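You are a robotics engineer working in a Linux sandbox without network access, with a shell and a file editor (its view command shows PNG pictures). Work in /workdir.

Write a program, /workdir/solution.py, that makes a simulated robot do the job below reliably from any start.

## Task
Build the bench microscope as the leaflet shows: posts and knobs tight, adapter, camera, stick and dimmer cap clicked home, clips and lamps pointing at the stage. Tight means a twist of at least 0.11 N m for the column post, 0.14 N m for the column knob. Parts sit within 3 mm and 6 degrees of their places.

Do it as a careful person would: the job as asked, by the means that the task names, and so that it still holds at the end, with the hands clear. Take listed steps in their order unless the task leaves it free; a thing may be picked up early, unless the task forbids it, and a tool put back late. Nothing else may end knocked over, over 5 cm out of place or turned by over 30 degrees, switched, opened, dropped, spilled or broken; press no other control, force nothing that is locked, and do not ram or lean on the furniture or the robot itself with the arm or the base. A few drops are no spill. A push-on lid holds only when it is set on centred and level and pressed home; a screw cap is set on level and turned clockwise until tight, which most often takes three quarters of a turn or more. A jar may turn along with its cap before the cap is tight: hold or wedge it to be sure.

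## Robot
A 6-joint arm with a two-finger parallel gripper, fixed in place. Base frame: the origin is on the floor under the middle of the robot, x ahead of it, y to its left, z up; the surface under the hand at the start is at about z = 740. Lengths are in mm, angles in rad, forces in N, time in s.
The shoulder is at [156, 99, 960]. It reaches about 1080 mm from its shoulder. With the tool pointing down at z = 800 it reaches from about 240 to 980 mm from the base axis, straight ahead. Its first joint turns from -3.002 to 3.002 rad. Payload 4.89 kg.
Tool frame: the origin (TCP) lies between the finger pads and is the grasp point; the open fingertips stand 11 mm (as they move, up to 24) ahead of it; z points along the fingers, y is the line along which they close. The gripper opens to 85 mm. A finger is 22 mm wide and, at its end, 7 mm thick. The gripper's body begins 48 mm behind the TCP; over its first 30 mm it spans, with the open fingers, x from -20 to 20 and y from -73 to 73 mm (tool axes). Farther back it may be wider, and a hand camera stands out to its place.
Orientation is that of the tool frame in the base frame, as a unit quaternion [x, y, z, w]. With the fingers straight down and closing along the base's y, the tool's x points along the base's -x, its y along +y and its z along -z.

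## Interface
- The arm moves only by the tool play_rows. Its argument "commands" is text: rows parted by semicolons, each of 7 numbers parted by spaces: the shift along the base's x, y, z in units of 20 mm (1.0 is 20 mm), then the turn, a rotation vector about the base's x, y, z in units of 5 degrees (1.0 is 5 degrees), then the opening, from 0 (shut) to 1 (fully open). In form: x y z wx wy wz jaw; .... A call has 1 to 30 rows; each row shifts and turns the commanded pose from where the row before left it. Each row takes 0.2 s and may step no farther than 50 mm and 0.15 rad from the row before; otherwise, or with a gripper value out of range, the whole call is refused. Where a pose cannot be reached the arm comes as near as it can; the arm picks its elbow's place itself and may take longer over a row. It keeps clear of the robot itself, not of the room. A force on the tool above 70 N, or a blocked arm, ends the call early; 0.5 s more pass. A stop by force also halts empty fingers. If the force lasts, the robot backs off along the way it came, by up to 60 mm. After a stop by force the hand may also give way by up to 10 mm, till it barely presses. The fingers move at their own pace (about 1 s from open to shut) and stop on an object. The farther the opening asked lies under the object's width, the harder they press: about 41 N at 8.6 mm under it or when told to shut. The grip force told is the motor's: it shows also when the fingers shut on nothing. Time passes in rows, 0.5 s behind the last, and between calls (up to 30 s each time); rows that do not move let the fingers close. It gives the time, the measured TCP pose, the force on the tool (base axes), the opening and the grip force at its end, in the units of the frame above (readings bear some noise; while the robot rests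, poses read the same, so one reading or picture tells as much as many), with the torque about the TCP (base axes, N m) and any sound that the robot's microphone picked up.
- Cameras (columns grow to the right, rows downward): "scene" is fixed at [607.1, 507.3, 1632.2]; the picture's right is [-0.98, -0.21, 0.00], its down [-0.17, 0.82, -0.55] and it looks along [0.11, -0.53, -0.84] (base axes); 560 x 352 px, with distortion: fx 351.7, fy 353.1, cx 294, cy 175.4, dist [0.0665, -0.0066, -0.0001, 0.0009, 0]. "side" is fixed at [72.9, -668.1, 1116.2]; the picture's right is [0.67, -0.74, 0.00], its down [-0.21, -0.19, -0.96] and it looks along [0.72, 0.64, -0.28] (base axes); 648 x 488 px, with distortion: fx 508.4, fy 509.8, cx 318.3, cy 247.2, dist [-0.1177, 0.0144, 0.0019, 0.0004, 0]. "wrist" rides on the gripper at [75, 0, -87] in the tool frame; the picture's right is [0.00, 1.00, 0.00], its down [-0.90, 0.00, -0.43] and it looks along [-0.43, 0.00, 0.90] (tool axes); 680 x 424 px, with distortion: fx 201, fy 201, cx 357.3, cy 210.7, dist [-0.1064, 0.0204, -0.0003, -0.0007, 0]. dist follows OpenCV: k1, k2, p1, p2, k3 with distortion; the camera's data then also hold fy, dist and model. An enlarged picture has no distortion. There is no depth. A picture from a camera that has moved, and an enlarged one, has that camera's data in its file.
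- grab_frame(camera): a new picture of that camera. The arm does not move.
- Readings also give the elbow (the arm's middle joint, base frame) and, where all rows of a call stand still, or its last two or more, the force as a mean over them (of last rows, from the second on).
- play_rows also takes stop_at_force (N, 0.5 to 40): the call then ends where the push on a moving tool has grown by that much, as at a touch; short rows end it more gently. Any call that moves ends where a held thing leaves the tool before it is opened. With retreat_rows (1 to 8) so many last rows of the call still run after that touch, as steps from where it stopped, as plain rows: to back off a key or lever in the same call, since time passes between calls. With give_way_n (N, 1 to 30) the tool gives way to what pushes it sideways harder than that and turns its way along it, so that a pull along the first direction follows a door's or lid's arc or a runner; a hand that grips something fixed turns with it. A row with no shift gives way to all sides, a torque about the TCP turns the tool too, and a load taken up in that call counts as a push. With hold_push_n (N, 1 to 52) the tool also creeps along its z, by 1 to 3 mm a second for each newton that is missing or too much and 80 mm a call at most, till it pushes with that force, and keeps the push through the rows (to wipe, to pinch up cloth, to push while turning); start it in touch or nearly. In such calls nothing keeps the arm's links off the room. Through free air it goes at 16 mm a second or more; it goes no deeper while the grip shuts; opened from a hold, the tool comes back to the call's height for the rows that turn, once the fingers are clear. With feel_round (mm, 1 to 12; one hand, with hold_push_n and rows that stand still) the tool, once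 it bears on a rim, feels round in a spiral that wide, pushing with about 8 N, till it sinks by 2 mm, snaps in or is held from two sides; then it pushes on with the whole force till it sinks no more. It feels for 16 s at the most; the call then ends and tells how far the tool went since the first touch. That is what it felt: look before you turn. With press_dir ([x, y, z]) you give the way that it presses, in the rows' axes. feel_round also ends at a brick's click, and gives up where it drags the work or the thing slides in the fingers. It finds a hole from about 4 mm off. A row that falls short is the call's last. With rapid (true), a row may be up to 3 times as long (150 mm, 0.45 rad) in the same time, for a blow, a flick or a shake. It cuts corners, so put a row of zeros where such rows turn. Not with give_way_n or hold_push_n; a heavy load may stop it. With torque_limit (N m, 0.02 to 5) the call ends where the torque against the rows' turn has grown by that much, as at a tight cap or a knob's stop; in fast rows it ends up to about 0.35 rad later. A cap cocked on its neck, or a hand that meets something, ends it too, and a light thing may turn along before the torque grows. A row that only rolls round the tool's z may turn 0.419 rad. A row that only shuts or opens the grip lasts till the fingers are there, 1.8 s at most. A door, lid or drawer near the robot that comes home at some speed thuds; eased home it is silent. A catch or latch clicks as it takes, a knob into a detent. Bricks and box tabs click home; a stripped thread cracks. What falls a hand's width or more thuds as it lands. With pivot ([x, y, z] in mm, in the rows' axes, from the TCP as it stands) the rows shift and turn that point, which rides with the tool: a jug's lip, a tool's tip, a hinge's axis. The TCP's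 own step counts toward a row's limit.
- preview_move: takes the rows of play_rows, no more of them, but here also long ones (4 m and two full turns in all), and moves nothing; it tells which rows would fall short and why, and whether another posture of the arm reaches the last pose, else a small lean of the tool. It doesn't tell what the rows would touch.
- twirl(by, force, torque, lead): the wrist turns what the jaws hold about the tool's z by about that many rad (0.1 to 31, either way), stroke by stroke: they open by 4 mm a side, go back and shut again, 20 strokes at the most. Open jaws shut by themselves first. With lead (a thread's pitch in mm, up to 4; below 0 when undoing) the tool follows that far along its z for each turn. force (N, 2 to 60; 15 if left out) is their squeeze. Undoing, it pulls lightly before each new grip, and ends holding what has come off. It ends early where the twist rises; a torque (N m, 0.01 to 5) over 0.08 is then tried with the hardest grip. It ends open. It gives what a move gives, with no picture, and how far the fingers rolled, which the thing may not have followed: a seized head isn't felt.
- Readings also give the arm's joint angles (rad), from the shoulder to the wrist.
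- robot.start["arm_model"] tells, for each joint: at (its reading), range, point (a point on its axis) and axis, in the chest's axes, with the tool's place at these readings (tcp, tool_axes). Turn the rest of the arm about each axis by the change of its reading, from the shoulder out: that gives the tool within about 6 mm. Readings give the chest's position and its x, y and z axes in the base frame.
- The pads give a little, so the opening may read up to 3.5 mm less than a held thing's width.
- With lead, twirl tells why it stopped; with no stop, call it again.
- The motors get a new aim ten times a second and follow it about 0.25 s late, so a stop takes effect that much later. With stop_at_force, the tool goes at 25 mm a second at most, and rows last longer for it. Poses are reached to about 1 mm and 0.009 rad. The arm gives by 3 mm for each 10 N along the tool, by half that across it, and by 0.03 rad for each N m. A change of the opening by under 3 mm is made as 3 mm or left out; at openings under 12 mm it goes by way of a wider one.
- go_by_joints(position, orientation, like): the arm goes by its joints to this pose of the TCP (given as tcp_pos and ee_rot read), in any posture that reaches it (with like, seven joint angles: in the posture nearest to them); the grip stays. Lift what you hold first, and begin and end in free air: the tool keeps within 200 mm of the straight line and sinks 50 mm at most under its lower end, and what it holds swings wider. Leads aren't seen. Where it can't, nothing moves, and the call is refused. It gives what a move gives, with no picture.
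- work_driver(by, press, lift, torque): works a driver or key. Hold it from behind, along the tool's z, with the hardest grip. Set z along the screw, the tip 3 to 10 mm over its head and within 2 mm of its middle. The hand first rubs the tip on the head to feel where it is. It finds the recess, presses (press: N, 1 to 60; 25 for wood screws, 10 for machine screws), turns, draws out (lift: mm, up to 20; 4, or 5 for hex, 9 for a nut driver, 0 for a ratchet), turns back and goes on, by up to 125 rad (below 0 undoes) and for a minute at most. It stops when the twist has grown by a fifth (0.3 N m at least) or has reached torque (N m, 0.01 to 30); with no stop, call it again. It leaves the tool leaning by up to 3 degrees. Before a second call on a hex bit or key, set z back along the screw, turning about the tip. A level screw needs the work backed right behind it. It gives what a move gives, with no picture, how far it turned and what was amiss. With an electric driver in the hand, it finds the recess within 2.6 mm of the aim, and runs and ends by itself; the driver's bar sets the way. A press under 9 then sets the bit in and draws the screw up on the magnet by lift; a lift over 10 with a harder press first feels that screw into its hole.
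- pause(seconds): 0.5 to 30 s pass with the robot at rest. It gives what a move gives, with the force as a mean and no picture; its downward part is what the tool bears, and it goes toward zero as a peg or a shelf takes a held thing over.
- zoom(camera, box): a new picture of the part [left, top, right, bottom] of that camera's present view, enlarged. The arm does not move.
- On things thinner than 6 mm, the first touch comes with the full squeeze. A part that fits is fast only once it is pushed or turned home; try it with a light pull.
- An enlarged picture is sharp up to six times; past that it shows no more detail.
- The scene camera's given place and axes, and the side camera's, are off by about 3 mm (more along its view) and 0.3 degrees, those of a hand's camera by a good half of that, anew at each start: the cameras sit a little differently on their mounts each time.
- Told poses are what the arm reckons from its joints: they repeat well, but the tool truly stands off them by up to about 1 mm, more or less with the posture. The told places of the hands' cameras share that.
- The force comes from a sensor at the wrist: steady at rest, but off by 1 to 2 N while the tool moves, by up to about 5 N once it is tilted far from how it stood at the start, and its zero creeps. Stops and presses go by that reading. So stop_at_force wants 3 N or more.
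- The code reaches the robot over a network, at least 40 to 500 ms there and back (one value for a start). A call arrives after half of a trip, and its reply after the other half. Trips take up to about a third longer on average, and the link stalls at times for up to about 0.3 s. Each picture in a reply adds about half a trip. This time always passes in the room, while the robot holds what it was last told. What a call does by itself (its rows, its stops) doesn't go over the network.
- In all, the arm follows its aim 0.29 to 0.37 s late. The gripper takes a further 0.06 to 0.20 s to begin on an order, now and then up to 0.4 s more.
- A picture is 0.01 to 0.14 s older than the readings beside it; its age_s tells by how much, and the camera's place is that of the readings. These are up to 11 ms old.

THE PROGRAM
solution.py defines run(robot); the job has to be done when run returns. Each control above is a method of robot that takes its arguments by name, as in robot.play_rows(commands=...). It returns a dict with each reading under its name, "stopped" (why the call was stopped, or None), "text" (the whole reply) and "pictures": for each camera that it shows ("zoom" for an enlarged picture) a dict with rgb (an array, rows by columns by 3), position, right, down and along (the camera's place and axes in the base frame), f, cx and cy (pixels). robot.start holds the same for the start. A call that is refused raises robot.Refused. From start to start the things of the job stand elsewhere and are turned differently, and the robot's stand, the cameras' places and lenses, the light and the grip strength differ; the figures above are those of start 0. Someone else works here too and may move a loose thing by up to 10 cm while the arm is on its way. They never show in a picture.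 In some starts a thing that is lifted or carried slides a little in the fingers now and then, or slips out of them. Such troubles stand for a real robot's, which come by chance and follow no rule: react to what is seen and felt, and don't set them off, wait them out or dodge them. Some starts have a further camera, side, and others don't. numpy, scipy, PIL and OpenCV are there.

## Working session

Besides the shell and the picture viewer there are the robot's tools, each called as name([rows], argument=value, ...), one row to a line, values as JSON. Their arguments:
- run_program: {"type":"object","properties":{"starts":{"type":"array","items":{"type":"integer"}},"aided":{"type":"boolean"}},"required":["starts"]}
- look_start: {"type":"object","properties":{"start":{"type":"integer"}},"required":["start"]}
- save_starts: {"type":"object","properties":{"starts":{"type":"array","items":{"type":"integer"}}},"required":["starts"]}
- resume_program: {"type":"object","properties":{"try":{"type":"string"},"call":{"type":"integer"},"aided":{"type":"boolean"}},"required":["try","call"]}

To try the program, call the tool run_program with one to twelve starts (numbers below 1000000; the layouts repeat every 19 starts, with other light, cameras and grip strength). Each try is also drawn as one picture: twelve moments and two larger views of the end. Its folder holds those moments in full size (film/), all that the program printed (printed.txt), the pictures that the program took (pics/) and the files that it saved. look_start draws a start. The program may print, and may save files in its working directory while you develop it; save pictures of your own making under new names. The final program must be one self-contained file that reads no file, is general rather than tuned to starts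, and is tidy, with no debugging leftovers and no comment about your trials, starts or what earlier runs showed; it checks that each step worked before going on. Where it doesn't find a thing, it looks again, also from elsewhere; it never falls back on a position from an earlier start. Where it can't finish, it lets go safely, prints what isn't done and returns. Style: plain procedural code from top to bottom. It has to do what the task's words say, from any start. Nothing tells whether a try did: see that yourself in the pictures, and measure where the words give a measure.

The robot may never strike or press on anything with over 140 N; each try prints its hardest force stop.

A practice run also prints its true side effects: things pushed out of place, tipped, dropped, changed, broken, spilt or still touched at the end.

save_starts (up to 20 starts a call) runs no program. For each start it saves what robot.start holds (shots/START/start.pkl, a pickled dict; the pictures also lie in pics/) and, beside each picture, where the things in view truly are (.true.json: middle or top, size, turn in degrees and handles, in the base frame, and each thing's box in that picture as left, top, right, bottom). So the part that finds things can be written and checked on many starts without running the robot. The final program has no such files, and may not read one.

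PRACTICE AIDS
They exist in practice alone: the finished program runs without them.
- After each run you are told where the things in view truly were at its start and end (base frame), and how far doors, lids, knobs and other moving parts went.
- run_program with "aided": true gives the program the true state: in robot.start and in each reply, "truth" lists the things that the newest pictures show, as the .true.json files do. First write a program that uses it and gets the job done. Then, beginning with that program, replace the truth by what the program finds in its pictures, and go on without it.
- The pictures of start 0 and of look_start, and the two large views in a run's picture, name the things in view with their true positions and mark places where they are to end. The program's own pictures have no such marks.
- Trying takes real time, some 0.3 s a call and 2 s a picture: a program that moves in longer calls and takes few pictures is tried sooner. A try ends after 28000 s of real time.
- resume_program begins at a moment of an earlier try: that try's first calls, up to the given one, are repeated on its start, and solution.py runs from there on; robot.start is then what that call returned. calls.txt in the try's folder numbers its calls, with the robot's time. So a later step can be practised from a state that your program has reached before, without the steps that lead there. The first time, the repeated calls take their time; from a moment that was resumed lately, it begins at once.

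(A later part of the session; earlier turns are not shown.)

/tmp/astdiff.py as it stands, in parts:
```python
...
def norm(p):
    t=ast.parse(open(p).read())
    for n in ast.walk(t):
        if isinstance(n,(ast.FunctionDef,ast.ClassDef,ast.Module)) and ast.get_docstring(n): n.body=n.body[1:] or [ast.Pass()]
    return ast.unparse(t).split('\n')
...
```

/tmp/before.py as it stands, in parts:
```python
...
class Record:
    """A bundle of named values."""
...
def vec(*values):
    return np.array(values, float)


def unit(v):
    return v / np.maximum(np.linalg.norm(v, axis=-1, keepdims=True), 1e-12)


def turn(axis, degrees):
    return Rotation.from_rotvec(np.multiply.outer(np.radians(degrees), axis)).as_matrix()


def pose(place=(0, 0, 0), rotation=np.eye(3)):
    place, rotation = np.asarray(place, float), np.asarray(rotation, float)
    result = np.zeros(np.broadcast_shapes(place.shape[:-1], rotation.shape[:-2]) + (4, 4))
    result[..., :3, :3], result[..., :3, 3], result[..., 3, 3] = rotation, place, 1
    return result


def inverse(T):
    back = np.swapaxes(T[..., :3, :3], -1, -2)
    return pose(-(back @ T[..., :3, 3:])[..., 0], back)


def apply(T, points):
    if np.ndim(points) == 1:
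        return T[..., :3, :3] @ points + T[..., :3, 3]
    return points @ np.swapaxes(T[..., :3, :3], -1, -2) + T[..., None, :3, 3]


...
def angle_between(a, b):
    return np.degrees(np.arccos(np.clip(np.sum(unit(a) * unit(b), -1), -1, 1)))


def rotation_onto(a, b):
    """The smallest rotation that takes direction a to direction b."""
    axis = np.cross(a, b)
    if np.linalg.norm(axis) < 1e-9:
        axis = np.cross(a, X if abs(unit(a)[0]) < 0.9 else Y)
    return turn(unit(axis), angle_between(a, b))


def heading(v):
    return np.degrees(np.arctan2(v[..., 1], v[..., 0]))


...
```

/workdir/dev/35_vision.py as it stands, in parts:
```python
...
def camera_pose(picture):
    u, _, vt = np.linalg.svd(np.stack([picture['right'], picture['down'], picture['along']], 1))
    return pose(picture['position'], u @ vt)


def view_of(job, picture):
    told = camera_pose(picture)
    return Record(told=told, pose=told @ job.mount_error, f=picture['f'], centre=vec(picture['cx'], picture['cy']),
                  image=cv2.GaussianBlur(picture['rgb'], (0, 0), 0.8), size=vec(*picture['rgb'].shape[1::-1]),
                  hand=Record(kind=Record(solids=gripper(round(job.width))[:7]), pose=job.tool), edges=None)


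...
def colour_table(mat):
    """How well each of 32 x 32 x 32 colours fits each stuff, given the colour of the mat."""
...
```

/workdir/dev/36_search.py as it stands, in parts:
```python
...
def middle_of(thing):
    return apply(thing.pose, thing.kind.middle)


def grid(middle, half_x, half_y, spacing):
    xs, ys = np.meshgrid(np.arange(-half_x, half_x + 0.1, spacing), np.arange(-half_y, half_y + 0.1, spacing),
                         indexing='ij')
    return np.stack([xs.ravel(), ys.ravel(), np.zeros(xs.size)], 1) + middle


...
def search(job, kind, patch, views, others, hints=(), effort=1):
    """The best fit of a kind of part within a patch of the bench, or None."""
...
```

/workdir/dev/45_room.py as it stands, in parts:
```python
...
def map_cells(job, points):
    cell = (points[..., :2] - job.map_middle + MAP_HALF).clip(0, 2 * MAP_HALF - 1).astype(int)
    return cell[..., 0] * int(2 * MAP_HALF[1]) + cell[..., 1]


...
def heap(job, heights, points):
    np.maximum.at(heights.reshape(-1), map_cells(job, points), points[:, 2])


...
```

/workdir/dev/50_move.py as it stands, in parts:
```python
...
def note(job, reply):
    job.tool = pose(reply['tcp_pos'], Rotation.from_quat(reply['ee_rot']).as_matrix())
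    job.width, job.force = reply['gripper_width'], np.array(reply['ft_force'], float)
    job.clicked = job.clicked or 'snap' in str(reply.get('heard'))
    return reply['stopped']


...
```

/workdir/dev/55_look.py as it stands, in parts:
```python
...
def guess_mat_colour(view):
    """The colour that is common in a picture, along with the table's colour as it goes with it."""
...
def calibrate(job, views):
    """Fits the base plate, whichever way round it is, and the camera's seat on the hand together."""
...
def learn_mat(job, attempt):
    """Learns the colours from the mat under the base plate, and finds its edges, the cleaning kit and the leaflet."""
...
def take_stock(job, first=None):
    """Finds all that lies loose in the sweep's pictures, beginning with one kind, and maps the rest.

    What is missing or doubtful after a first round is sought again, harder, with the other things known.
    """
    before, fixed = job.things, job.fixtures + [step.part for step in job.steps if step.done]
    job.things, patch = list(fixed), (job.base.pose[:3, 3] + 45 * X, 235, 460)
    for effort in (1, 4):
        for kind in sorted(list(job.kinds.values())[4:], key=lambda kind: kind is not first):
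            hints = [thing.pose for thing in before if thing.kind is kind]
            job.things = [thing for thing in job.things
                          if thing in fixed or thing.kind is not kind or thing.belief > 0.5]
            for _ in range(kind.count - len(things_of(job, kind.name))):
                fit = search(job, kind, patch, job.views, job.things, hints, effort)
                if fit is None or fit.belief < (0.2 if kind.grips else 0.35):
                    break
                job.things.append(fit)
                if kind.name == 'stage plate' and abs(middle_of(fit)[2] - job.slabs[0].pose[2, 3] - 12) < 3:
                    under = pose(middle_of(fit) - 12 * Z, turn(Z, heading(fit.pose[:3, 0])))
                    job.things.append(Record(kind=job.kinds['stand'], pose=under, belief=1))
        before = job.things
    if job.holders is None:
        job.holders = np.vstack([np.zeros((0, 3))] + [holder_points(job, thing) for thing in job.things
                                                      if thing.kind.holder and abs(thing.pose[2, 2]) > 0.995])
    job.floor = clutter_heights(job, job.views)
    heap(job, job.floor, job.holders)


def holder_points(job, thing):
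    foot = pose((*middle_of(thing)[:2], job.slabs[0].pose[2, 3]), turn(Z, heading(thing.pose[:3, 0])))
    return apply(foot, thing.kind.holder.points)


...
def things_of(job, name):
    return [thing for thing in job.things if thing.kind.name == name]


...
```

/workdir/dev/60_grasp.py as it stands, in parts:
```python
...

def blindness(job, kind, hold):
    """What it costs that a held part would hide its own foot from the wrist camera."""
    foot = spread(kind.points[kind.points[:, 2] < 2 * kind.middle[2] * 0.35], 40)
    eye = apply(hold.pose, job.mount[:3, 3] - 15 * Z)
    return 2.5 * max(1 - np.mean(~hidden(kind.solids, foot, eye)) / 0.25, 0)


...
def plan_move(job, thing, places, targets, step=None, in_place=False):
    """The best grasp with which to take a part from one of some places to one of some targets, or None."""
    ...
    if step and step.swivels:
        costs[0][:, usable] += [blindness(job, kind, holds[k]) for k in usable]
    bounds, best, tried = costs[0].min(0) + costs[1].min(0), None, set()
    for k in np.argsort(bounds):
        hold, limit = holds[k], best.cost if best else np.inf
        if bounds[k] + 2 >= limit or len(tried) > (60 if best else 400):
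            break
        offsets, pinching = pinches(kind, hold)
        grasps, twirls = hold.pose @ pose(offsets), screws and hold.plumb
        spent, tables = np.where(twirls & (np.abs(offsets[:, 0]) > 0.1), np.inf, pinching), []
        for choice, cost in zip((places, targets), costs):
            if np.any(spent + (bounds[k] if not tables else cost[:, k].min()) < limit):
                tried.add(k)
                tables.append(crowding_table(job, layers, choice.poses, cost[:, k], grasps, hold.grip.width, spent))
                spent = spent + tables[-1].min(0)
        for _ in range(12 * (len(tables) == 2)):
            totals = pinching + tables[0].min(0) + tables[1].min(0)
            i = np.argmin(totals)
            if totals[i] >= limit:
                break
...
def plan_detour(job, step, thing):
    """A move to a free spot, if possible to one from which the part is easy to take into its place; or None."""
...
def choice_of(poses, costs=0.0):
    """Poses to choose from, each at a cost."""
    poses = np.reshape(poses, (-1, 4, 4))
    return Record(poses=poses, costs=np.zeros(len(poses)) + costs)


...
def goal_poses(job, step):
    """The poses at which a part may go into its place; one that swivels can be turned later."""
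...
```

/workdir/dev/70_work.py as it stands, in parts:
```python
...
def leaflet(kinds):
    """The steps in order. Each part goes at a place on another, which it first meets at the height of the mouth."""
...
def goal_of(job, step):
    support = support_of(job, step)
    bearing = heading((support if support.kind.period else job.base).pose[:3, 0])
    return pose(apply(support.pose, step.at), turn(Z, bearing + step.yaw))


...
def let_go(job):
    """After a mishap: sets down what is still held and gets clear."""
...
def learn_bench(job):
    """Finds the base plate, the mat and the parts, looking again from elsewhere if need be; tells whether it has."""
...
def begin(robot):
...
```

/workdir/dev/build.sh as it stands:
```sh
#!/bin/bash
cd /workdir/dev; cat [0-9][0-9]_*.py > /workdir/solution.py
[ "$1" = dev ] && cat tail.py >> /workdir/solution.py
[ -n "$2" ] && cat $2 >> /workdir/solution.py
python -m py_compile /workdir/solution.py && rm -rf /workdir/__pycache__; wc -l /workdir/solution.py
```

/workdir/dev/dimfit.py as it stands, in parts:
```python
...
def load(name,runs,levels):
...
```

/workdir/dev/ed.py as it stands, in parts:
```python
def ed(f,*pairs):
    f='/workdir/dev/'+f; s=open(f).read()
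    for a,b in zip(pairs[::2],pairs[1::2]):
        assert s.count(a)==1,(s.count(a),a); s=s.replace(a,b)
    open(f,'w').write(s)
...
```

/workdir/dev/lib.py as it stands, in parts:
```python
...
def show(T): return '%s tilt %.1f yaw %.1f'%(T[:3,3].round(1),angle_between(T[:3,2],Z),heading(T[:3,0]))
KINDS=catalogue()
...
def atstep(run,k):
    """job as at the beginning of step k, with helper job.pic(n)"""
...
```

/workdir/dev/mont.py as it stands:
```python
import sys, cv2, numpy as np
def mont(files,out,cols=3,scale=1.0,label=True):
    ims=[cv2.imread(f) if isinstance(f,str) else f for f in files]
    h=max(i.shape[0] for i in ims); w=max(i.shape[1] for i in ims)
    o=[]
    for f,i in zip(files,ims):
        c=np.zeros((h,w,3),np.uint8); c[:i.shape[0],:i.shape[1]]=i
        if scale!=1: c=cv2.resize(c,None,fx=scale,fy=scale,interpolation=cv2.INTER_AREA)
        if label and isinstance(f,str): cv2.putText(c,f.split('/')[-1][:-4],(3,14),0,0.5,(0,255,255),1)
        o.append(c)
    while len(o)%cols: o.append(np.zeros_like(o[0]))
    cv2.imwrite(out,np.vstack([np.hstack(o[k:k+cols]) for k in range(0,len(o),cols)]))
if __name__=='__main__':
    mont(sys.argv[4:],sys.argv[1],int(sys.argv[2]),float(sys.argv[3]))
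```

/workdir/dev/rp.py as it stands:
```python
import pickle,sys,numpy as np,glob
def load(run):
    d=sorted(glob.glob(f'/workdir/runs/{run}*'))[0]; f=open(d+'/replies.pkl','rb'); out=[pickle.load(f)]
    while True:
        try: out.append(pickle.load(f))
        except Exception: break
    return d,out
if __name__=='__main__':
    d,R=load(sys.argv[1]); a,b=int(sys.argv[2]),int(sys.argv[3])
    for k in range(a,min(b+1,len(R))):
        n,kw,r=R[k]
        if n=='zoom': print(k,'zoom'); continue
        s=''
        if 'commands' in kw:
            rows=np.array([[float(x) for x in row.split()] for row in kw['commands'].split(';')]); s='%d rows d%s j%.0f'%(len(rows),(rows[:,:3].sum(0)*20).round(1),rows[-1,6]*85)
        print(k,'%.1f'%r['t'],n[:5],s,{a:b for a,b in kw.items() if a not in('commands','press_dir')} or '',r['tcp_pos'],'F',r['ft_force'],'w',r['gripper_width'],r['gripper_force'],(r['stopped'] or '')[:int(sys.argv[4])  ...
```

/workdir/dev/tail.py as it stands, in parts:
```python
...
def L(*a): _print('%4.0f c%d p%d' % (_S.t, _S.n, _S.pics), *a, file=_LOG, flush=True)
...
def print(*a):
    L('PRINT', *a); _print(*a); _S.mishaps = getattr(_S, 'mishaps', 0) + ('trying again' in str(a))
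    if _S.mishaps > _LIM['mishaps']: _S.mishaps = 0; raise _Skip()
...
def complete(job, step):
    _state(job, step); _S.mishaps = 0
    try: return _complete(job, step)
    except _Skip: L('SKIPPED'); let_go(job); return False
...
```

View /tmp/a.png

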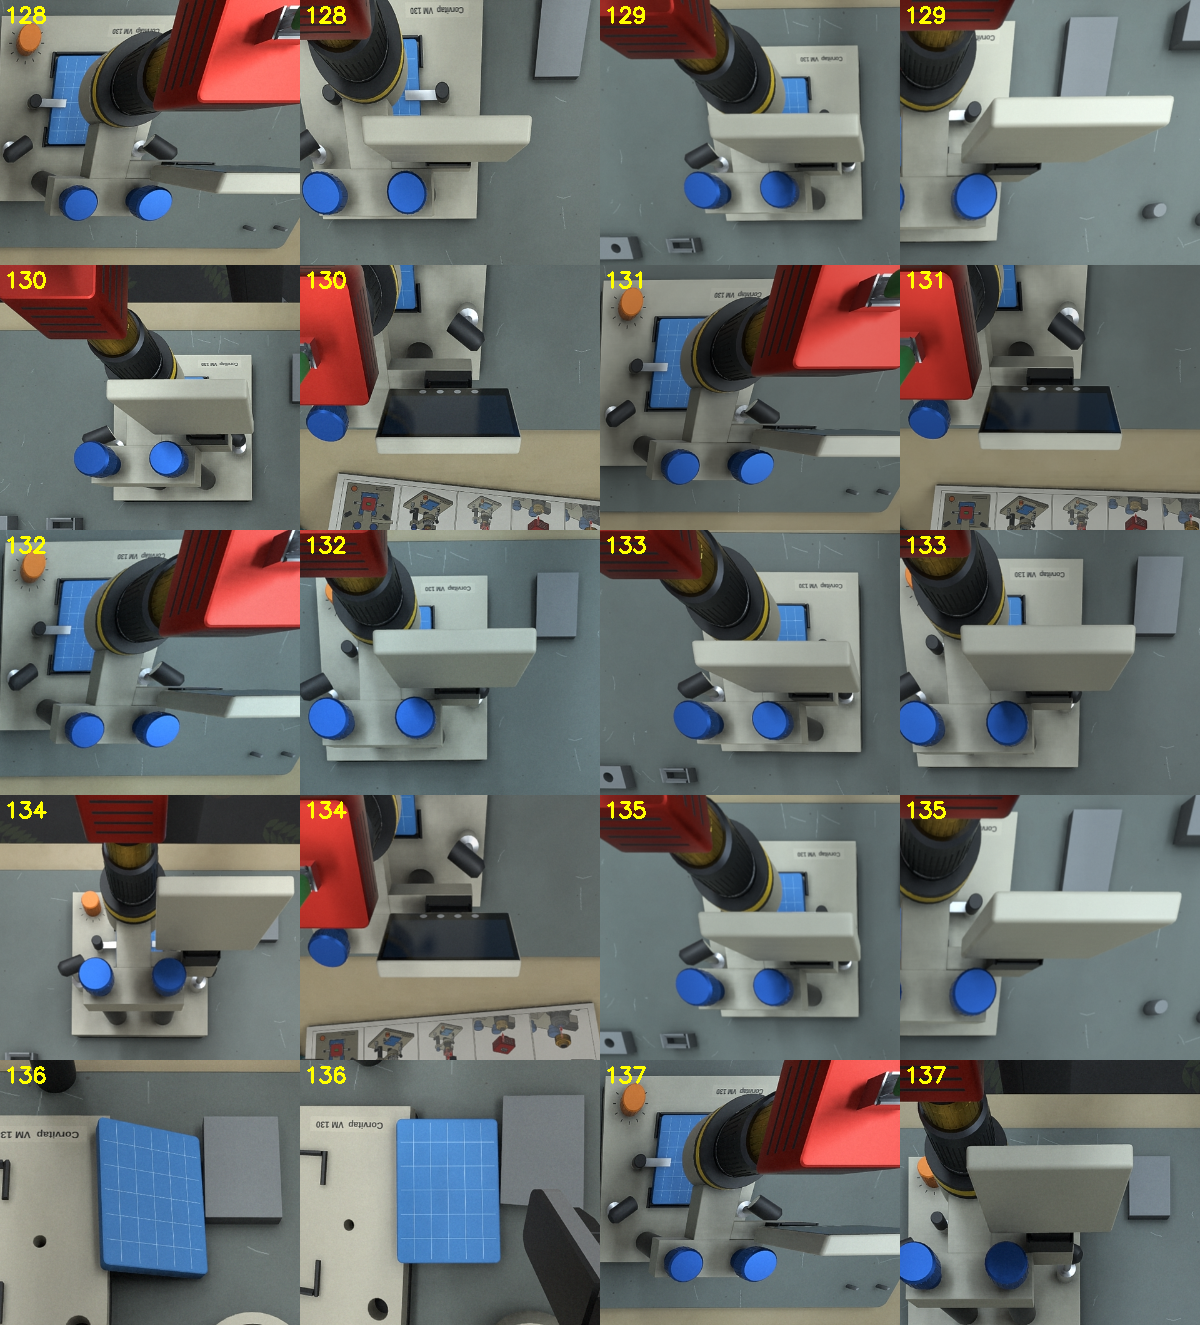

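```bash
cd /workdir/dev; export OMP_NUM_THREADS=1 OPENBLAS_NUM_THREADS=1; cat >> lib.py <<'EOF'
import json
def frompics(run):
    """job rebuilt from the pictures of a run without harness; job.pic(n) is 1-based"""
    d=glob.glob('/workdir/runs/'+run)[0]; F=sorted(glob.glob(d+'/pics/*_zoom.png'),key=lambda f:int(f.split('/')[-1].split('_')[0]))
    st=pickle.load(open('/workdir/shots/0/start.pkl','rb')); job=begin(Record(start=st)); job.kinds=KINDS; job.steps=leaflet(KINDS); job.F=F
    def pic(n):
        p=json.load(open(F[n-1][:-3]+'json')); p['rgb']=cv2.imread(F[n-1])[:,:,::-1].copy(); job.tool=camera_pose(p)@inverse(job.mount); job.width=85
        return view_of(job,p)
    job.pic=pic; v=pic(1); job.colours=colour_table(guess_mat_colour(v))
    base=search(job,KINDS['base'],(vec(680,-40,740),200,260),[v],[]); base.pose=pose(middle_of(base)*(1,1,0)+766*Z,turn(Z,heading(base.pose[:3,0]))); job.base=base
    vs=[pic(n) for n in range(2,6)]; calibrate(job,vs); job.fs=[json.load(open(f[:-3]+'json'))['f'] for f in F]
    job.sweeps=[]; k=0
    while k<len(F):
        j=k
        while j<len(F) and abs(job.fs[j]-job.fs[8])<15: j+=1
        if j-k>15: job.sweeps.append(range(k+1,j+1))
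        k=max(j,k+1)
    job.views=[pic(n) for n in job.sweeps[0]]; calibrate(job,vs+job.views); job.map_middle,job.things=job.base.pose[:2,3],[job.base]; learn_mat(job,0)
    return job
EOF
cat > e.py <<'EOF'
from lib import *
job=frompics('039_start136'); print(job.sweeps[:4],len(job.sweeps))
take_stock(job)
for t in job.things:
    if t.kind.name in('stand','stage plate'): print('first',t.kind.name,show(t.pose),middle_of(t).round(1),round(t.belief,2))
job.views=[job.pic(n) for n in job.sweeps[-1]]; take_stock(job,KINDS['stage plate'])
for t in job.things:
    if t.kind.name in('stand','stage plate'): print('last',t.kind.name,show(t.pose),middle_of(t).round(1),round(t.belief,2))
pickle.dump(dict(things=[(t.kind.name,t.pose,getattr(t,'belief',1)) for t in job.things],floor=job.floor),open('/tmp/s136.pkl','wb'))
EOF
time python e.py
```

```text
[range(6, 31), range(44, 69), range(74, 99), range(103, 128)] 20
first stage plate [549.6 192.8 764. ] tilt 179.8 yaw 2.0 [549.6 192.8 760.3] 0.8
first stand [549.6 192.8 748.3] tilt 0.0 yaw 2.0 [549.6 192.8 752.3] 1
last stage plate [575.3 141.1 765.7] tilt 162.5 yaw -177.3 [575.3 140.  762.2] 0.64
last stand [575.3 140.  750.2] tilt 0.0 yaw -177.3 [575.3 140.  754.2] 1
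real	0m49.320s
user	0m48.798s
sys	0m0.372s
```

```bash
cd /workdir/dev; export OMP_NUM_THREADS=1 OPENBLAS_NUM_THREADS=1; cat tail.py | cut -c1-260; cat drops.py; grep -h "slipped out" ../runs/0[23][0-9]_start*/printed.txt | sed 's/:.*//' | sort | uniq -c | sort -rn; ls -d ../runs/0[23][0-9]_start* | wc -l
```

```text
# ======== development harness ========
import os, pickle, time, traceback, resource, glob
_T0 = time.time()
_LOG = open('log.txt', 'w'); _S = Record(t=0, job=None, n=0, pics=0)
_print = print
def L(*a): _print('%4.0f c%d p%d' % (_S.t, _S.n, _S.pics), *a, file=_LOG, flush=True)
class _Abort(BaseException): pass
class _Skip(BaseException): pass
_LIM = dict(zip(('real', 'mishaps'), map(float, open('/workdir/dev/limits.txt').read().split())))
def print(*a):
    L('PRINT', *a); _print(*a); _S.mishaps = getattr(_S, 'mishaps', 0) + ('trying again' in str(a))
    if _S.mishaps > _LIM['mishaps']: _S.mishaps = 0; raise _Skip()
def rel(T):
    b = getattr(_S.job, 'base', None); p = T[:3, 3] - (b.pose[:3, 3] if b else 0)
    return '(%.1f %.1f %.1f t%.0f y%.0f)' % (*p, angle_between(T[:3, 2], Z), heading(T[:3, 0]))
class _Proxy:
    def __init__(s, robot): s.robot = robot; s.start = robot.start; s.Refused = robot.Refused; s.f = open('replies.pkl', 'wb'); pickle.dump({k: v for k, v in robot.start.items()}, s.f)
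    def __getattr__(s, name):
        def call(**kw):
            if _S.n > 1 and time.time() - _S.t0 > _LIM['real']: raise _Abort('out of real time')
            if _S.n == 1: _S.t0 = time.time()
            r = getattr(s.robot, name)(**kw); _S.t = r.get('t', _S.t); _S.n += 1; _S.pics += name == 'zoom'
            c = dict(r); c['pictures'] = {k: {a: b for a, b in v.items() if a != 'rgb'} for k, v in r.get('pictures', {}).items()}
            pickle.dump((name, kw, c), s.f); s.f.flush()
            if name != 'zoom' and (r['stopped'] or name == 'twirl' or 'hold_push_n' in kw or r.get('heard')):
                L('   ', name, {k: v for k, v in kw.items() if k not in ('commands', 'press_dir')}, (np.array(r['tcp_pos']) - _S.job.base.pose[:3, 3]).round(1) if hasattr(_S.job, 'base') else r['tcp_pos'], 'F', r['ft_force'], 'w', r['gripper_width'], (r['stopp
            return r
        return call
def _wrap(name, before=None, after=None):
    f = globals()[name]
    def g(*a, **k):
        x = before(*a, **k) if before else None; t = time.process_time()
        r = f(*a, **k)
        if after: after(r, x, time.process_time() - t, *a, **k)
        return r
    globals()[name] = g
def _save(job):
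    _S.k = getattr(_S, 'k', 0) + 1
    pickle.dump(dict(things=[(t.kind.name, t.pose, getattr(t, 'belief', 0)) for t in job.things], slabs=[t.pose for t in job.slabs], mount=job.mount_error, leaflet=job.leaflet, floor=job.floor.astype(np.float16), pics=_S.pics, views=len(job.views)), open('stoc
_fits = []
_wrap('begin', after=lambda r, *a: setattr(_S, 'job', r))
_wrap('refine', after=lambda r, *a, **k: _fits.append(r) or _fits.__delitem__(slice(0, -8)))
_wrap('find_base', after=lambda r, x, c, job, *a: L('base', r.pose[:3, 3].round(1), '%.2f' % r.belief))
_wrap('calibrate', after=lambda r, x, c, job, *a: L('cal', ['%.2f' % f.edges for f in _fits[-4:]], job.base.pose[:3, 3].round(1), job.mount_error[:3, 3].round(1)))
_wrap('take_stock', after=lambda r, x, c, job, *a: (_save(job), L('STOCK cpu %.0f' % c, ' '.join('%s:%.2f' % (t.kind.name.split()[-1], t.belief) for t in job.things[2:]), 'MISSING', [n for n, k in list(job.kinds.items())[4:] if sum(t.kind is k for t in job.thi
def _state(job, step):
    k = job.steps.index(step)
    pickle.dump(dict(k=k, call=_S.n, things=[(t.kind.name, t.pose, getattr(t, 'belief', 0)) for t in job.things], slabs=[t.pose for t in job.slabs], mount=job.mount_error, floor=job.floor.astype(np.float16), colours=job.colours.astype(np.float16), holders=job.
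                     parts=[job.things.index(s.part) if s.done else None for s in job.steps]), open('state%02d.pkl' % (k + 20 * step.done + 20 * os.path.exists('state18.pkl')), 'wb'))
    L('== STEP', k + 20 * step.done + 20 * os.path.exists('state18.pkl') * step.done, step.kind.name, 'cpu %.0f real %.0f mem %d' % (time.process_time(), time.time() - _T0, resource.getrusage(0).ru_maxrss / 1024))
_complete = complete
def complete(job, step):
    _state(job, step); _S.mishaps = 0
    try: return _complete(job, step)
    except _Skip: L('SKIPPED'); let_go(job); return False
_wrap('inspect', before=lambda job, t, *a: t.pose, after=lambda r, x, c, job, t, *a: L('inspect' if t.kind is job.step.kind else 'support', r, '%.2f' % t.belief, rel(t.pose), 'moved %.1f' % np.linalg.norm(middle_of(t) - apply(x, t.kind.middle)), 'misfit %.1f %
_wrap('plan_move', after=lambda r, x, c, *a, **k: L('plan %.1fs' % c, r and 'cost %.1f w%d lean %d open %d/%d tilt %.0f/%.0f at %s to %s' % (r.cost, r.hold.grip.width, r.hold.key[1], r.opening, r.release, angle_between((r.place @ r.grasp)[:3, 2], -Z), angle_be
_wrap('pick', after=lambda r, x, c, job, t, plan: L('picked w %.1f last look q%.2f s%.2f' % (job.width, _fits[-1].quality, _fits[-1].shown), (_fits[-1].pose - plan.place)[:3, 3].round(1), 'err', (t.grip - inverse(plan.grasp))[:3, 3].round(1)))
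_wrap('slipped_fits', before=lambda *a: setattr(_S, 'q', _fits[-1].quality), after=lambda r, *a: setattr(_S, 'sf', r))
_wrap('check_grip', before=lambda job: job.held.grip, after=lambda r, x, c, job: L('grip', 'SLIP' if r else 'ok', 'w %.1f' % job.width, '%.2f %.2f' % (_S.q, max(f.quality for f in _S.sf) if _S.sf else 0), (apply(job.held.grip, job.held.kind.middle) - apply(x, 
_wrap('sighted', after=lambda r, x, c, job, step, target: L('sighted e%.2f s%.2f' % (_fits[-1].edges, _fits[-1].shown), (r - target)[:3, 3].round(1)))
_wrap('sink', after=lambda r, x, c, job, step, tool: L('sink', r, 'off', (job.tool - tool)[:3, 3].round(1), 'F', job.force))
_wrap('press_home', after=lambda r, x, c, job, step, t: L('pressed', step.fast))
_run = run
def _resume(robot):
    d, k, last = open('/workdir/dev/resume.txt').read().split(); d = '/workdir/runs/' + d
    s = pickle.load(open('%s/state%02d.pkl' % (d, int(k)), 'rb')); now = robot.start
    robot.start = pickle.load(open(d + '/replies.pkl', 'rb')); robot.f.seek(0); robot.f.truncate(); pickle.dump(robot.start, robot.f); job = begin(robot); robot.start = now
    job.things = [Record(kind=job.kinds[n], pose=T, belief=b) for n, T, b in s['things']]; job.base = job.things[0]
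    job.slabs = [Record(kind=job.kinds['mat'], pose=s['slabs'][0]), job.base]; job.mount_error = s['mount']; job.floor = s['floor'].astype(np.float32); job.colours = s['colours'].astype(np.float32)
    job.table = job.base.pose[2, 3] - BASE_OVER_TABLE; job.map_middle = job.base.pose[:2, 3]; job.views = [0]; job.fixtures = job.things[:2]; job.holders = s['holders']; job.leaflet = s.get('leaflet', job.leaflet)
    for step, p in zip(job.steps, s['parts']):
        if p is not None: step.part, step.done, step.fast = job.things[p], True, True
    note(job, robot.pause(seconds=0.5)); job.aim = job.tool; job.jaw = min(job.width, 85); _save(job)
    for step in job.steps[int(k):int(last) + 1]:
        if not complete(job, step): L('FAILED'); break
    let_go(job); print([step.kind.name for step in job.steps if not step.done])
def run(robot):
    try: (_resume if robot.start.get('t', 0) > 1 else _run)(_Proxy(robot))
    except _Abort as x: L('ABORT', x); _print('test cut short:', x)
    except Exception: L(traceback.format_exc()); _print(traceback.format_exc()[-600:])
    L('END cpu %.0f' % time.process_time())
import glob,re,sys
for d in sorted(sum([glob.glob('/workdir/runs/%s_start*'%r) for r in sys.argv[1:]],[])):
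    L=open(d+'/log.txt').read().split('\n')
    for i,l in enumerate(L):
        if 'slipped out' in l:
            where=next((re.search(r'\[[^\]]*\]',x).group(0) for x in L[i-1:i-2:-1] if 'play_rows' in x),'?')
            nxt=[re.search(r'\(.*?\)',x).group(0) for x in L[i:i+12] if 'inspect' in x][:1]
            prev=[x.split()[3] for x in L[max(i-6,0):i] if len(x.split())>3][-4:]
            print(d[-11:],l.split('PRINT')[1].split(':')[0],where,nxt,prev)
     15 stage clip
      8 stage plate
      5 spacer tube
      4 ring light
      4 dimmer cap
      3 stick
      3 column post
      1 lens arm
      1 camera
101
```

```bash
cd /workdir/dev; export OMP_NUM_THREADS=1 OPENBLAS_NUM_THREADS=1; cat > t11.py <<'EOF'
"""fuzz: stage plate settled at random places between its stand and the stage; is there a plan?"""
from lib import *
from scipy.optimize import linprog
job=atstep(sys.argv[1] if len(sys.argv)>1 else '038_start118',1); rng=np.random.default_rng(1)
plate=things_of(job,'stage plate')[0]; step=job.step; home=middle_of(plate); goal=goal_of(job,step)[:3,3]
print(job.rel(plate.pose),[job.rel(t.pose) for t in things_of(job,'stand')])
H=job.floor.copy(); heap(job,H,np.vstack([apply(t.pose,t.kind.points) for t in job.things if t is not plate]))
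H=cv2.morphologyEx(H,cv2.MORPH_CLOSE,np.ones((7,7)))
uv=grid(vec(0,0,0),41,29,2)
def settle(c,yaw):
    R=turn(Z,yaw)
    for _ in range(3):
        P=uv@R.T+c; h=H.ravel()[map_cells(job,P)]; d=P-c
        r=linprog([1,0,0],A_ub=-np.c_[np.ones(len(P)),d[:,:2]],b_ub=-h,bounds=[(None,None)]*3).x
        R=rotation_onto(Z,unit(vec(-r[1],-r[2],1)))@turn(Z,yaw)
    return pose((c[0],c[1],r[0]),R)
n=int(sys.argv[2]) if len(sys.argv)>2 else 40; bad=0
for i in range(n):
    s=rng.uniform(0.05,0.75); c=home+(goal-home)*s+rng.normal(0,10,3); plate.pose=settle(c,rng.normal(0,10))
    if angle_between(plate.pose[:3,2],Z)>30: continue
    p=plan_move(job,plate,choice_of(plate.pose),goal_poses(job,step),step); q=None
    if p is None or p.cost>16: q=plan_detour(job,step,plate)
    bad+=not(p or q)
    print(job.rel(plate.pose),'direct',p and '%.1f x%.0f'%(p.cost,p.grasp[0,3]),'detour',q and '%.1f w%d'%(q.cost,q.hold.grip.width),'' if p or q else 'NONE',flush=True)
print(bad,'of',n)
EOF
time python t11.py 038_start118 50
```

```text
(-69.9 164.9 -2.5 t179.7 y2) ['(-69.9 164.9 -18.2 t0.0 y2)']
(-40.5 100.9 -4.8 t22.3 y8) direct 13.4 x28 detour None 
(-57.3 113.6 -4.7 t10.9 y3) direct 6.2 x-5 detour None 
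(-34.5 62.3 1.0 t2.1 y-5) direct 4.6 x0 detour None 
(-50.4 101.4 -5.6 t25.4 y-3) direct None detour None NONE
(-42.8 83.0 0.0 t0.2 y-27) direct 4.9 x0 detour None 
(-42.7 68.8 0.1 t0.2 y2) direct 6.1 x10 detour None 
(-74.2 139.5 -10.8 t13.0 y6) direct 12.9 x31 detour None 
(-71.0 135.6 -11.7 t12.6 y1) direct None detour None NONE
(-43.2 57.5 1.1 t2.2 y-1) direct 6.5 x-0 detour None 
(-48.4 92.6 -1.9 t27.4 y8) direct 12.3 x-21 detour None 
(-46.9 73.1 0.1 t0.2 y9) direct 6.1 x10 detour None 
(-27.1 57.7 1.2 t2.1 y-3) direct 6.3 x-0 detour None 
(-64.3 146.0 -10.2 t0.0 y2) direct 5.6 x10 detour None 
(-57.1 139.4 -11.0 t13.3 y2) direct 14.8 x37 detour None 
(-46.3 64.1 0.9 t2.1 y-4) direct 4.7 x0 detour None 
(-56.4 112.0 -4.3 t10.6 y9) direct 6.6 x-5 detour None 
(-43.7 61.3 1.0 t2.1 y5) direct 5.7 x-0 detour None 
(-58.3 135.1 -11.6 t10.7 y10) direct 10.7 x31 detour None 
(-64.8 144.7 -10.2 t0.0 y3) direct 4.9 x0 detour None 
(-43.0 105.6 -5.8 t19.3 y12) direct 10.5 x32 detour None 
(-56.3 78.7 0.0 t0.2 y-1) direct 5.5 x0 detour None 
(-63.2 146.3 -10.2 t0.0 y0) direct 4.6 x0 detour None 
(-60.8 117.9 -4.9 t10.5 y7) direct 5.5 x5 detour None 
(-52.0 35.1 2.0 t2.6 y25) direct 4.6 x0 detour None 
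(-75.8 149.9 -10.2 t0.0 y-5) direct 4.7 x0 detour None 
(-41.0 86.0 0.0 t0.0 y-2) direct 4.9 x0 detour None 
(-48.8 78.2 0.0 t0.2 y-11) direct 5.4 x0 detour None 
(-35.0 99.7 -4.8 t24.3 y5) direct 11.4 x16 detour None 
(-58.9 126.8 -12.5 t8.5 y-11) direct 11.5 x-37 detour None 
(-58.6 99.7 -4.9 t24.5 y-4) direct 10.7 x37 detour None 
(-70.6 131.5 -12.4 t11.3 y-0) direct None detour None NONE
(-44.5 70.3 0.1 t0.2 y7) direct 6.5 x10 detour None 
(-40.3 135.5 -11.9 t11.2 y-1) direct None detour None NONE
(-52.4 112.4 -3.8 t9.3 y-17) direct 5.6 x0 detour None 
(-37.8 32.8 1.8 t2.5 y13) direct 4.4 x0 detour None 
(-32.8 42.9 1.6 t2.7 y9) direct 4.8 x0 detour None 
(-53.1 87.6 0.0 t0.0 y2) direct 4.7 x0 detour None 
(-54.1 163.2 -10.2 t0.0 y0) direct 4.8 x0 detour None 
(-48.1 132.6 -11.9 t9.4 y-10) direct 11.6 x-42 detour None 
(-15.8 46.6 1.5 t2.5 y-7) direct 4.7 x0 detour None 
(-70.8 146.3 -10.2 t0.0 y-3) direct 4.9 x-5 detour None 
(-54.5 136.8 -11.4 t11.0 y-6) direct 10.5 x-37 detour None 
(-73.6 141.6 -10.3 t12.8 y-7) direct 11.7 x-11 detour None 
(-28.6 42.5 1.6 t2.9 y4) direct 4.8 x0 detour None 
(-80.6 161.7 -10.2 t0.0 y-11) direct 5.0 x5 detour None 
(-59.6 128.6 -5.6 t11.6 y18) direct 7.1 x31 detour None 
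(-59.1 87.7 0.0 t0.0 y3) direct 4.7 x0 detour None 
4 of 50
real	0m5.027s
user	0m4.835s
sys	0m0.097s
```

```bash
cd /workdir/dev; export OMP_NUM_THREADS=1 OPENBLAS_NUM_THREADS=1; cat > e.py <<'EOF'
from ed import *
f='55_look.py'
ed(f, """                if kind.name == 'stage plate' and abs(middle_of(fit)[2] - job.slabs[0].pose[2, 3] - 12) < 3:
                    under = pose(middle_of(fit) - 12 * Z, turn(Z, heading(fit.pose[:3, 0])))
                    job.things.append(Record(kind=job.kinds['stand'], pose=under, belief=1))
""", """                if kind.name == 'stage plate' and not things_of(job, 'stand'):
                    note_stand(job, fit)
""", """        job.holders = np.vstack([np.zeros((0, 3))] + [holder_points(job, thing) for thing in job.things
                                                      if thing.kind.holder and abs(thing.pose[2, 2]) > 0.995])
""", """        job.holders = np.vstack([np.zeros((0, 3))] + [apply(foot_of(job, thing), thing.kind.holder.points)
                                                      for thing in job.things if thing.kind.holder and is_level(thing)])
""", """def holder_points(job, thing):
    foot = pose((*middle_of(thing)[:2], job.slabs[0].pose[2, 3]), turn(Z, heading(thing.pose[:3, 0])))
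    return apply(foot, thing.kind.holder.points)
""", '''def is_level(thing):
    return abs(thing.pose[2, 2]) > 0.995


def foot_of(job, thing):
    """The pose on the mat right under a thing."""
    return pose((*middle_of(thing)[:2], job.slabs[0].pose[2, 3]), turn(Z, heading(thing.pose[:3, 0])))


def note_stand(job, plate):
    """A stage plate that lies level above the mat hides its stand, which then counts as a fixture."""
    foot = foot_of(job, plate)
    if is_level(plate) and abs(middle_of(plate)[2] - foot[2, 3] - 12) < 3:
        job.things.append(Record(kind=job.kinds['stand'], pose=foot, belief=1))
        job.fixtures.append(job.things[-1])
''')
f='60_grasp.py'
ed(f, '''def blindness(''', '''def sameness(job, tools):
    """What it costs to take a long part again at a spot where the fingers have failed."""
    repeats = sum((np.linalg.norm(tools[:, :3, 3] - failed[:3, 3], axis=1) < 16)
                  & (np.abs(tools[:, :3, 1] @ failed[:3, 1]) > 0.9) for failed in job.failures)
    return 1.5 * repeats ** 2


def blindness(''', '''        grasps, twirls = hold.pose @ pose(offsets), screws and hold.plumb
''', '''        grasps, twirls = hold.pose @ pose(offsets), screws and hold.plumb
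        if np.any(np.abs(offsets[:, 0]) > 30):
            pinching = pinching + sameness(job, places.poses[0] @ grasps)
''')
EOF
python e.py; ./build.sh; cat > e.py <<'EOF'
from lib import *
job=frompics('039_start136'); take_stock(job)
job.step=job.steps[1]
job.views=[job.pic(n) for n in job.sweeps[-1]]; take_stock(job,KINDS['stage plate'])
for t in job.things:
    if t.kind.name in('stand','stage plate'): print('last',t.kind.name,show(t.pose),middle_of(t).round(1),round(t.belief,2))
print([n for n,k in list(KINDS.items())[4:] if len(things_of(job,n))<k.count])
plate=things_of(job,'stage plate')[0]; step=job.step
def pl():
    p=plan_move(job,plate,choice_of(plate.pose),goal_poses(job,step),step); q=plan_detour(job,step,plate) if p is None or p.cost>16 else None
    r=q if p is None or q and max(q.cost,q.onward)<p.cost-2 else p
    print('direct' if r is p else 'detour',r and '%.1f %s lean %s open %d'%(r.cost,(r.place@r.grasp)[:3,3].round(0),r.hold.key[1],r.opening)); return r
pl(); job.things=[t for t in job.things if t.kind.name!='stand']; print('stand unknown')
for i in range(10):
    r=pl(); job.failures.append(r.place@r.grasp)
EOF
python e.py; sed -n 150,200p ../runs/039_start136/calls.txt | tr '\n' ';' | cut -c1-900; python - <<'EOF'
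import glob
F=sorted(glob.glob('/workdir/runs/039_start136/pics/*_zoom.png'),key=lambda f:int(f.split('/')[-1].split('_')[0]))
print([F[k-1].split('/')[-1] for k in (44,68,69,72,73,74,75)])
EOF
```

```text
2127 /workdir/solution.py
last stand [549.6 192.8 748.7] tilt 0.0 yaw 2.0 [549.6 192.8 752.7] 1
last stage plate [575.2 141.5 766.3] tilt 160.7 yaw 2.7 [575.2 140.3 762.8] 0.79
[]
direct 9.7 [607. 148. 780.] lean 180 open 78
stand unknown
direct 7.1 [570. 146. 781.] lean 180 open 78
direct 10.7 [554. 146. 782.] lean 165 open 78
direct 11.5 [587. 147. 782.] lean 210 open 78
direct 17.6 [552. 146. 782.] lean 150 open 78
direct 18.4 [607. 148. 780.] lean 180 open 78
direct 17.6 [570. 146. 781.] lean 180 open 78
direct 27.4 [586. 148. 782.] lean 165 open 78
direct 39.0 [585. 147. 779.] lean 240 open 78
direct 40.2 [604. 148. 781.] lean 210 open 78
direct 42.0 [585. 147. 779.] lean 240 open 78
150 252.1 s play_rows;151 252.2 s zoom;152 254.7 s play_rows;153 254.8 s zoom;154 257.2 s play_rows;155 257.4 s zoom;156 259.8 s play_rows;157 259.9 s zoom;158 262.0 s play_rows;159 262.1 s zoom;160 264.6 s play_rows;161 264.7 s zoom;162 267.2 s play_rows;163 267.3 s zoom;164 269.7 s play_rows;165 269.9 s zoom;166 272.3 s play_rows;167 272.5 s zoom;168 289.9 s play_rows;169 290.0 s zoom;170 292.5 s play_rows;171 292.6 s zoom;172 295.2 s play_rows;173 295.4 s zoom;174 298.3 s play_rows;175 298.4 s zoom;176 299.9 s play_rows;177 304.5 s play_rows;178 305.6 s play_rows;179 306.6 s play_rows;180 308.1 s play_rows;181 310.1 s play_rows;182 312.3 s play_rows;183 314.1 s play_rows;184 314.2 s zoom;185 316.3 s play_rows;186 317.2 s play_rows;187 320.8 s play_rows;188 321.0 s zoom;189 323.4 s play_rows;190 323.5 s zoom;191 325.9 s play_rows;192 326.1 s zoom;193 328.5 s play_rows;194 328.6 s zoom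;
['142_zoom.png', '195_zoom.png', '198_zoom.png', '204_zoom.png', '214_zoom.png', '218_zoom.png', '221_zoom.png']
```

save_starts(starts=[136])

```text
shots/136: start.pkl, pics/000_scene.true.json, pics/000_wrist.true.json, pics/000_side.true.json
```

```bash
cd /workdir/dev; sed -n 204,222p ../runs/039_start136/calls.txt | tr '\n' ';'; cat > exp.py <<'EOF'


def _resume(robot):
    robot.start = pickle.load(open('/workdir/shots/136/start.pkl', 'rb')); job = begin(robot)
    note(job, robot.pause(seconds=0.5)); job.aim = job.tool
    learn_bench(job)
    for step in job.steps[1:3]:
        if not complete(job, step): L('FAILED'); break
    let_go(job); print([step.kind.name for step in job.steps[1:3] if not step.done])
EOF
./build.sh dev exp.py
```

```text
204 341.1 s zoom;205 343.5 s play_rows;206 343.7 s zoom;207 345.7 s play_rows;208 345.8 s zoom;209 348.3 s play_rows;210 348.4 s zoom;211 350.8 s play_rows;212 351.0 s zoom;213 353.4 s play_rows;214 353.5 s zoom;215 356.0 s play_rows;216 356.1 s zoom;217 358.1 s play_rows;218 358.3 s zoom;219 360.7 s play_rows;220 360.9 s zoom;221 363.3 s play_rows;222 363.4 s zoom;2220 /workdir/solution.py
```

resume_program(try="039_start136", call=204)

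```text
start 136: the program ran to its end; ended at 733 s after 225 calls; force stops 0; side effects: none; picture: runs/041_start136/film.png
truly, at the start (base frame, mm): stage plate middle [550.0, 193.0, 760.0], turned -88.0 degrees; stage clip middle [489.0, 365.0, 751.0], turned -73.0 degrees; spacer tube middle [686.0, 323.0, 785.0], turned 24.0 degrees; stage clip middle [481.0, 302.0, 752.0], turned 161.0 degrees; spacer tube middle [483.0, 81.0, 785.0], turned 132.0 degrees; lens arm middle [708.0, 208.0, 765.0], turned -90.0 degrees; ring light middle [655.0, -120.0, 764.0], turned -90.0 degrees; zoom lens middle [819.0, -129.0, 782.0], turned -78.0 degrees; small monitor middle [747.0, -132.0, 787.0], turned -90.0 degrees; side lamp middle [712.0, -211.0, 784.0], turned -77.0 degrees; side lamp middle [796.0, -250.0, 776.0], turned -157.0 degrees; column post middle [755.0, 350.0, 800.0], turned -180.0 degrees; column post middle [755.0, 306.0, 800.0], turned -180.0 degrees; column knob middle [619.0, 373.0, 760.0], turned 48.0 degrees; column knob middle [620.0, 286.0, 760.0], turned -180.0 degrees; mount adapter middle [655.0, -277.0, 759.0], turned -180.0 degrees
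truly, at the end (base frame, mm): stage plate middle [603.0, 28.0, 770.0], turned -90.0 degrees; stage clip middle [602.0, -9.0, 771.0], turned 90.0 degrees; spacer tube middle [686.0, 323.0, 785.0], turned 24.0 degrees; stage clip middle [481.0, 297.0, 752.0], turned 173.0 degrees; spacer tube middle [483.0, 81.0, 785.0], turned 132.0 degrees; lens arm middle [708.0, 208.0, 765.0], turned -90.0 degrees; ring light middle [655.0, -120.0, 764.0], turned -90.0 degrees; zoom lens middle [819.0, -129.0, 782.0], turned -78.0 degrees; small monitor middle [747.0, -132.0, 787.0], turned -90.0 degrees; side lamp middle [712.0, -211.0, 784.0], turned -77.0 degrees; side lamp middle [796.0, -250.0, 776.0], turned -157.0 degrees; column post middle [755.0, 350.0, 800.0], turned -180.0 degrees; column post middle [755.0, 306.0, 800.0], turned -180.0 degrees; column knob middle [619.0, 373.0, 760.0], turned 48.0 degrees; column knob middle [620.0, 286.0, 760.0], turned -180.0 degrees; mount adapter middle [655.0, -277.0, 759.0], turned -180.0 degrees
stage clip: the stage clip slipped out of the fingers; trying again
[]
```

```bash
cd /workdir/dev; cut -c1-190 ../runs/041_start136/log.txt | head -40
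```

```text
 345 c3 p1 base [618.3  27.9 766. ] 0.68
 362 c11 p5 cal ['0.83', '0.21', '0.43', '0.19'] [619.4  27.8 766.6] [-0.9  0.5  1.1]
 427 c61 p30 cal ['0.80', '0.18', '0.41', '0.14'] [619.4  27.8 766.6] [-1.4  0.5  1. ]
 427 c61 p30 STOCK cpu 31 arm:0.68 plate:0.62 camera:0.57 monitor:0.66 light:0.72 lens:0.67 tube:0.80 tube:0.78 adapter:0.72 cap:0.75 knob:0.77 knob:0.75 stick:0.59 rack:0.76 rack:0.73 lamp:
 427 c61 p30 == STEP 1 stage plate cpu 39 real 305 mem 267
 466 c67 p33 inspect True 0.80 (-44.4 111.2 -7.6 t19 y3) moved 0.5 
 466 c67 p33 plan 0.1s cost 9.6 w60 lean 0 open 78/70 tilt 19/0 at [31.3  0.  22.6] to (-18.0 -0.0 0.0 t0 y0)
 481 c75 p34 picked w 59.9 last look q0.87 s1.00 [0.1 0.1 0. ] err [-0.2  0.   0.1]
 485 c78 p35 grip ok w 59.9 0.82 0.83 [-0.  -0.1 -0.1] [ 0.  -0.5  0.1]
 492 c82 p36 grip ok w 59.9 0.88 0.89 [-0.1 -0.   0. ] [ 0.   0.2 -0.1]
 492 c83 p37 sighted e0.89 s0.58 [0.1 0.  0. ]
 498 c87 p37 sink True off [ 0.6 -0.   0.4] F [-0.5 -0.9  2.7]
 506 c94 p39 inspect True 0.90 (-17.4 0.3 0.2 t0 y-0) moved 0.7 misfit 0.7 0.2 0.0 -0.2
 506 c94 p39 == STEP 2 stage clip cpu 40 real 362 mem 267
 516 c100 p42 inspect True 0.70 (-136.0 355.0 -25.3 t16 y-74) moved 0.3 
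 516 c100 p42 plan 0.6s cost 3.5 w13 lean 352 open 23/23 tilt 9/8 at [-2.3  0.  42.3] to (-18.0 -52.0 -10.0 t0 y90)
 533 c109 p43 picked w 12.7 last look q0.77 s1.00 [ 0.  -0.5 -0. ] err [-0.2  0.   0.3]
 538 c111 p43     play_rows {} [-133.6  345.3  144.1] F [-0.1, -0.1, 0.6] w 0.0 stopped in row 6: the held thing left the tool; the commande ['thud']
 538 c111 p43 PRINT stage clip: the stage clip slipped out of the fingers; trying again
 604 c162 p68 STOCK cpu 18 plate:0.90 clip:0.66 clip:0.58 arm:0.71 camera:0.59 monitor:0.63 light:0.69 lens:0.68 tube:0.80 tube:0.79 adapter:0.76 cap:0.75 knob:0.79 knob:0.72 stick:0.62 rack
 631 c168 p71 inspect True 0.69 (-188.6 299.5 -22.1 t81 y79) moved 1.2 
 631 c168 p71 plan 0.3s cost 21.7 w13 lean 322 open 49/23 tilt 44/38 at [ 0.  20.  39.8] to (-18.0 -52.0 -10.0 t0 y90)
 631 c168 p71 plan 0.2s None
 631 c168 p71 plan 1.2s cost 12.8 w6 lean 285 open 12/16 tilt 7/16 at [ 0.  23.1  1.3] to (1.7 -240.2 -11.5 t90 y64)
 631 c168 p71 plan 0.5s cost 14.1 w13 lean 330 open 19/19 tilt 60/30 at [ 0.  16.7 43.4] to (-18.0 -52.0 -10.0 t0 y90)
 631 c168 p71 plan 0.4s cost 11.7 w6 lean 285 open 12/16 tilt 7/16 at [ 0.  23.1  1.3] to (127.6 -64.9 -11.5 t90 y164)
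 649 c176 p72 picked w 5.9 last look q0.80 s1.00 [-0.  0.  0.] err [0.7 0.  0. ]
 654 c179 p73 grip ok w 5.9 0.68 0.69 [-0.1 -0.  -0.1] [ 0.3 -0.  -0.2]
 665 c184 p74 grip ok w 5.9 0.57 0.57 [ 0.  0. -0.] [ 0.1 -0.1 -0.1]
 669 c186 p74     play_rows {'stop_at_force': 4.5} [126.5 -63.2  11.7] F [0.3, 0.4, 0.9] w 5.9 stopped in row 9: TOUCH; the commanded pos []
 682 c195 p77 inspect True 0.72 (127.0 -64.9 -11.1 t90 y164) moved 0.7 
 682 c195 p77 plan 0.2s cost 11.8 w13 lean 330 open 19/19 tilt 60/30 at [ 0.  15.6 44.1] to (-18.0 -52.0 -10.0 t0 y90)
 699 c203 p78 picked w 12.7 last look q0.77 s1.00 [ 0.1  0.3 -0. ] err [-0.2  0.  -0.1]
 704 c206 p79 grip ok w 12.7 0.78 0.79 [0.1 0.1 0.1] [ 0.2  0.1 -0.6]
 715 c211 p80 grip ok w 12.7 0.82 0.81 [-0.3 -0.4 -0.2] [ 0.1  0.1 -0.2]
 715 c212 p81 sighted e0.82 s0.62 [0.  0.1 0.1]
 723 c217 p81     play_rows {'stop_at_force': 4.5} [-33.9 -51.3  33.5] F [0.2, -0.7, -1.1] w 12.7 stopped in row 5: TOUCH; the commanded pos []
 723 c217 p81 sink True off [0.1 0.5 0. ] F [ 0.2 -0.7 -1.1]
 731 c224 p83 inspect True 0.76 (-18.1 -51.8 -9.4 t0 y90) moved 0.7 misfit 0.0 0.6 0.0 -0.2
 733 c225 p83 PRINT []
```

```bash
cd /workdir/dev; ./build.sh; awk 'length($0)>120' /workdir/solution.py | wc -l; grep -c "harness\|pickle\|open(" /workdir/solution.py; mkdir -p bak/v040; cp [0-9][0-9]_*.py tail.py bak/v040/; cp /workdir/solution.py bak/v040/solution_final.py; md5sum /workdir/solution.py
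```

```text
2127 /workdir/solution.py
0
0
f935c0862d258bf16b9ed81c70d0a61d  /workdir/solution.py
```

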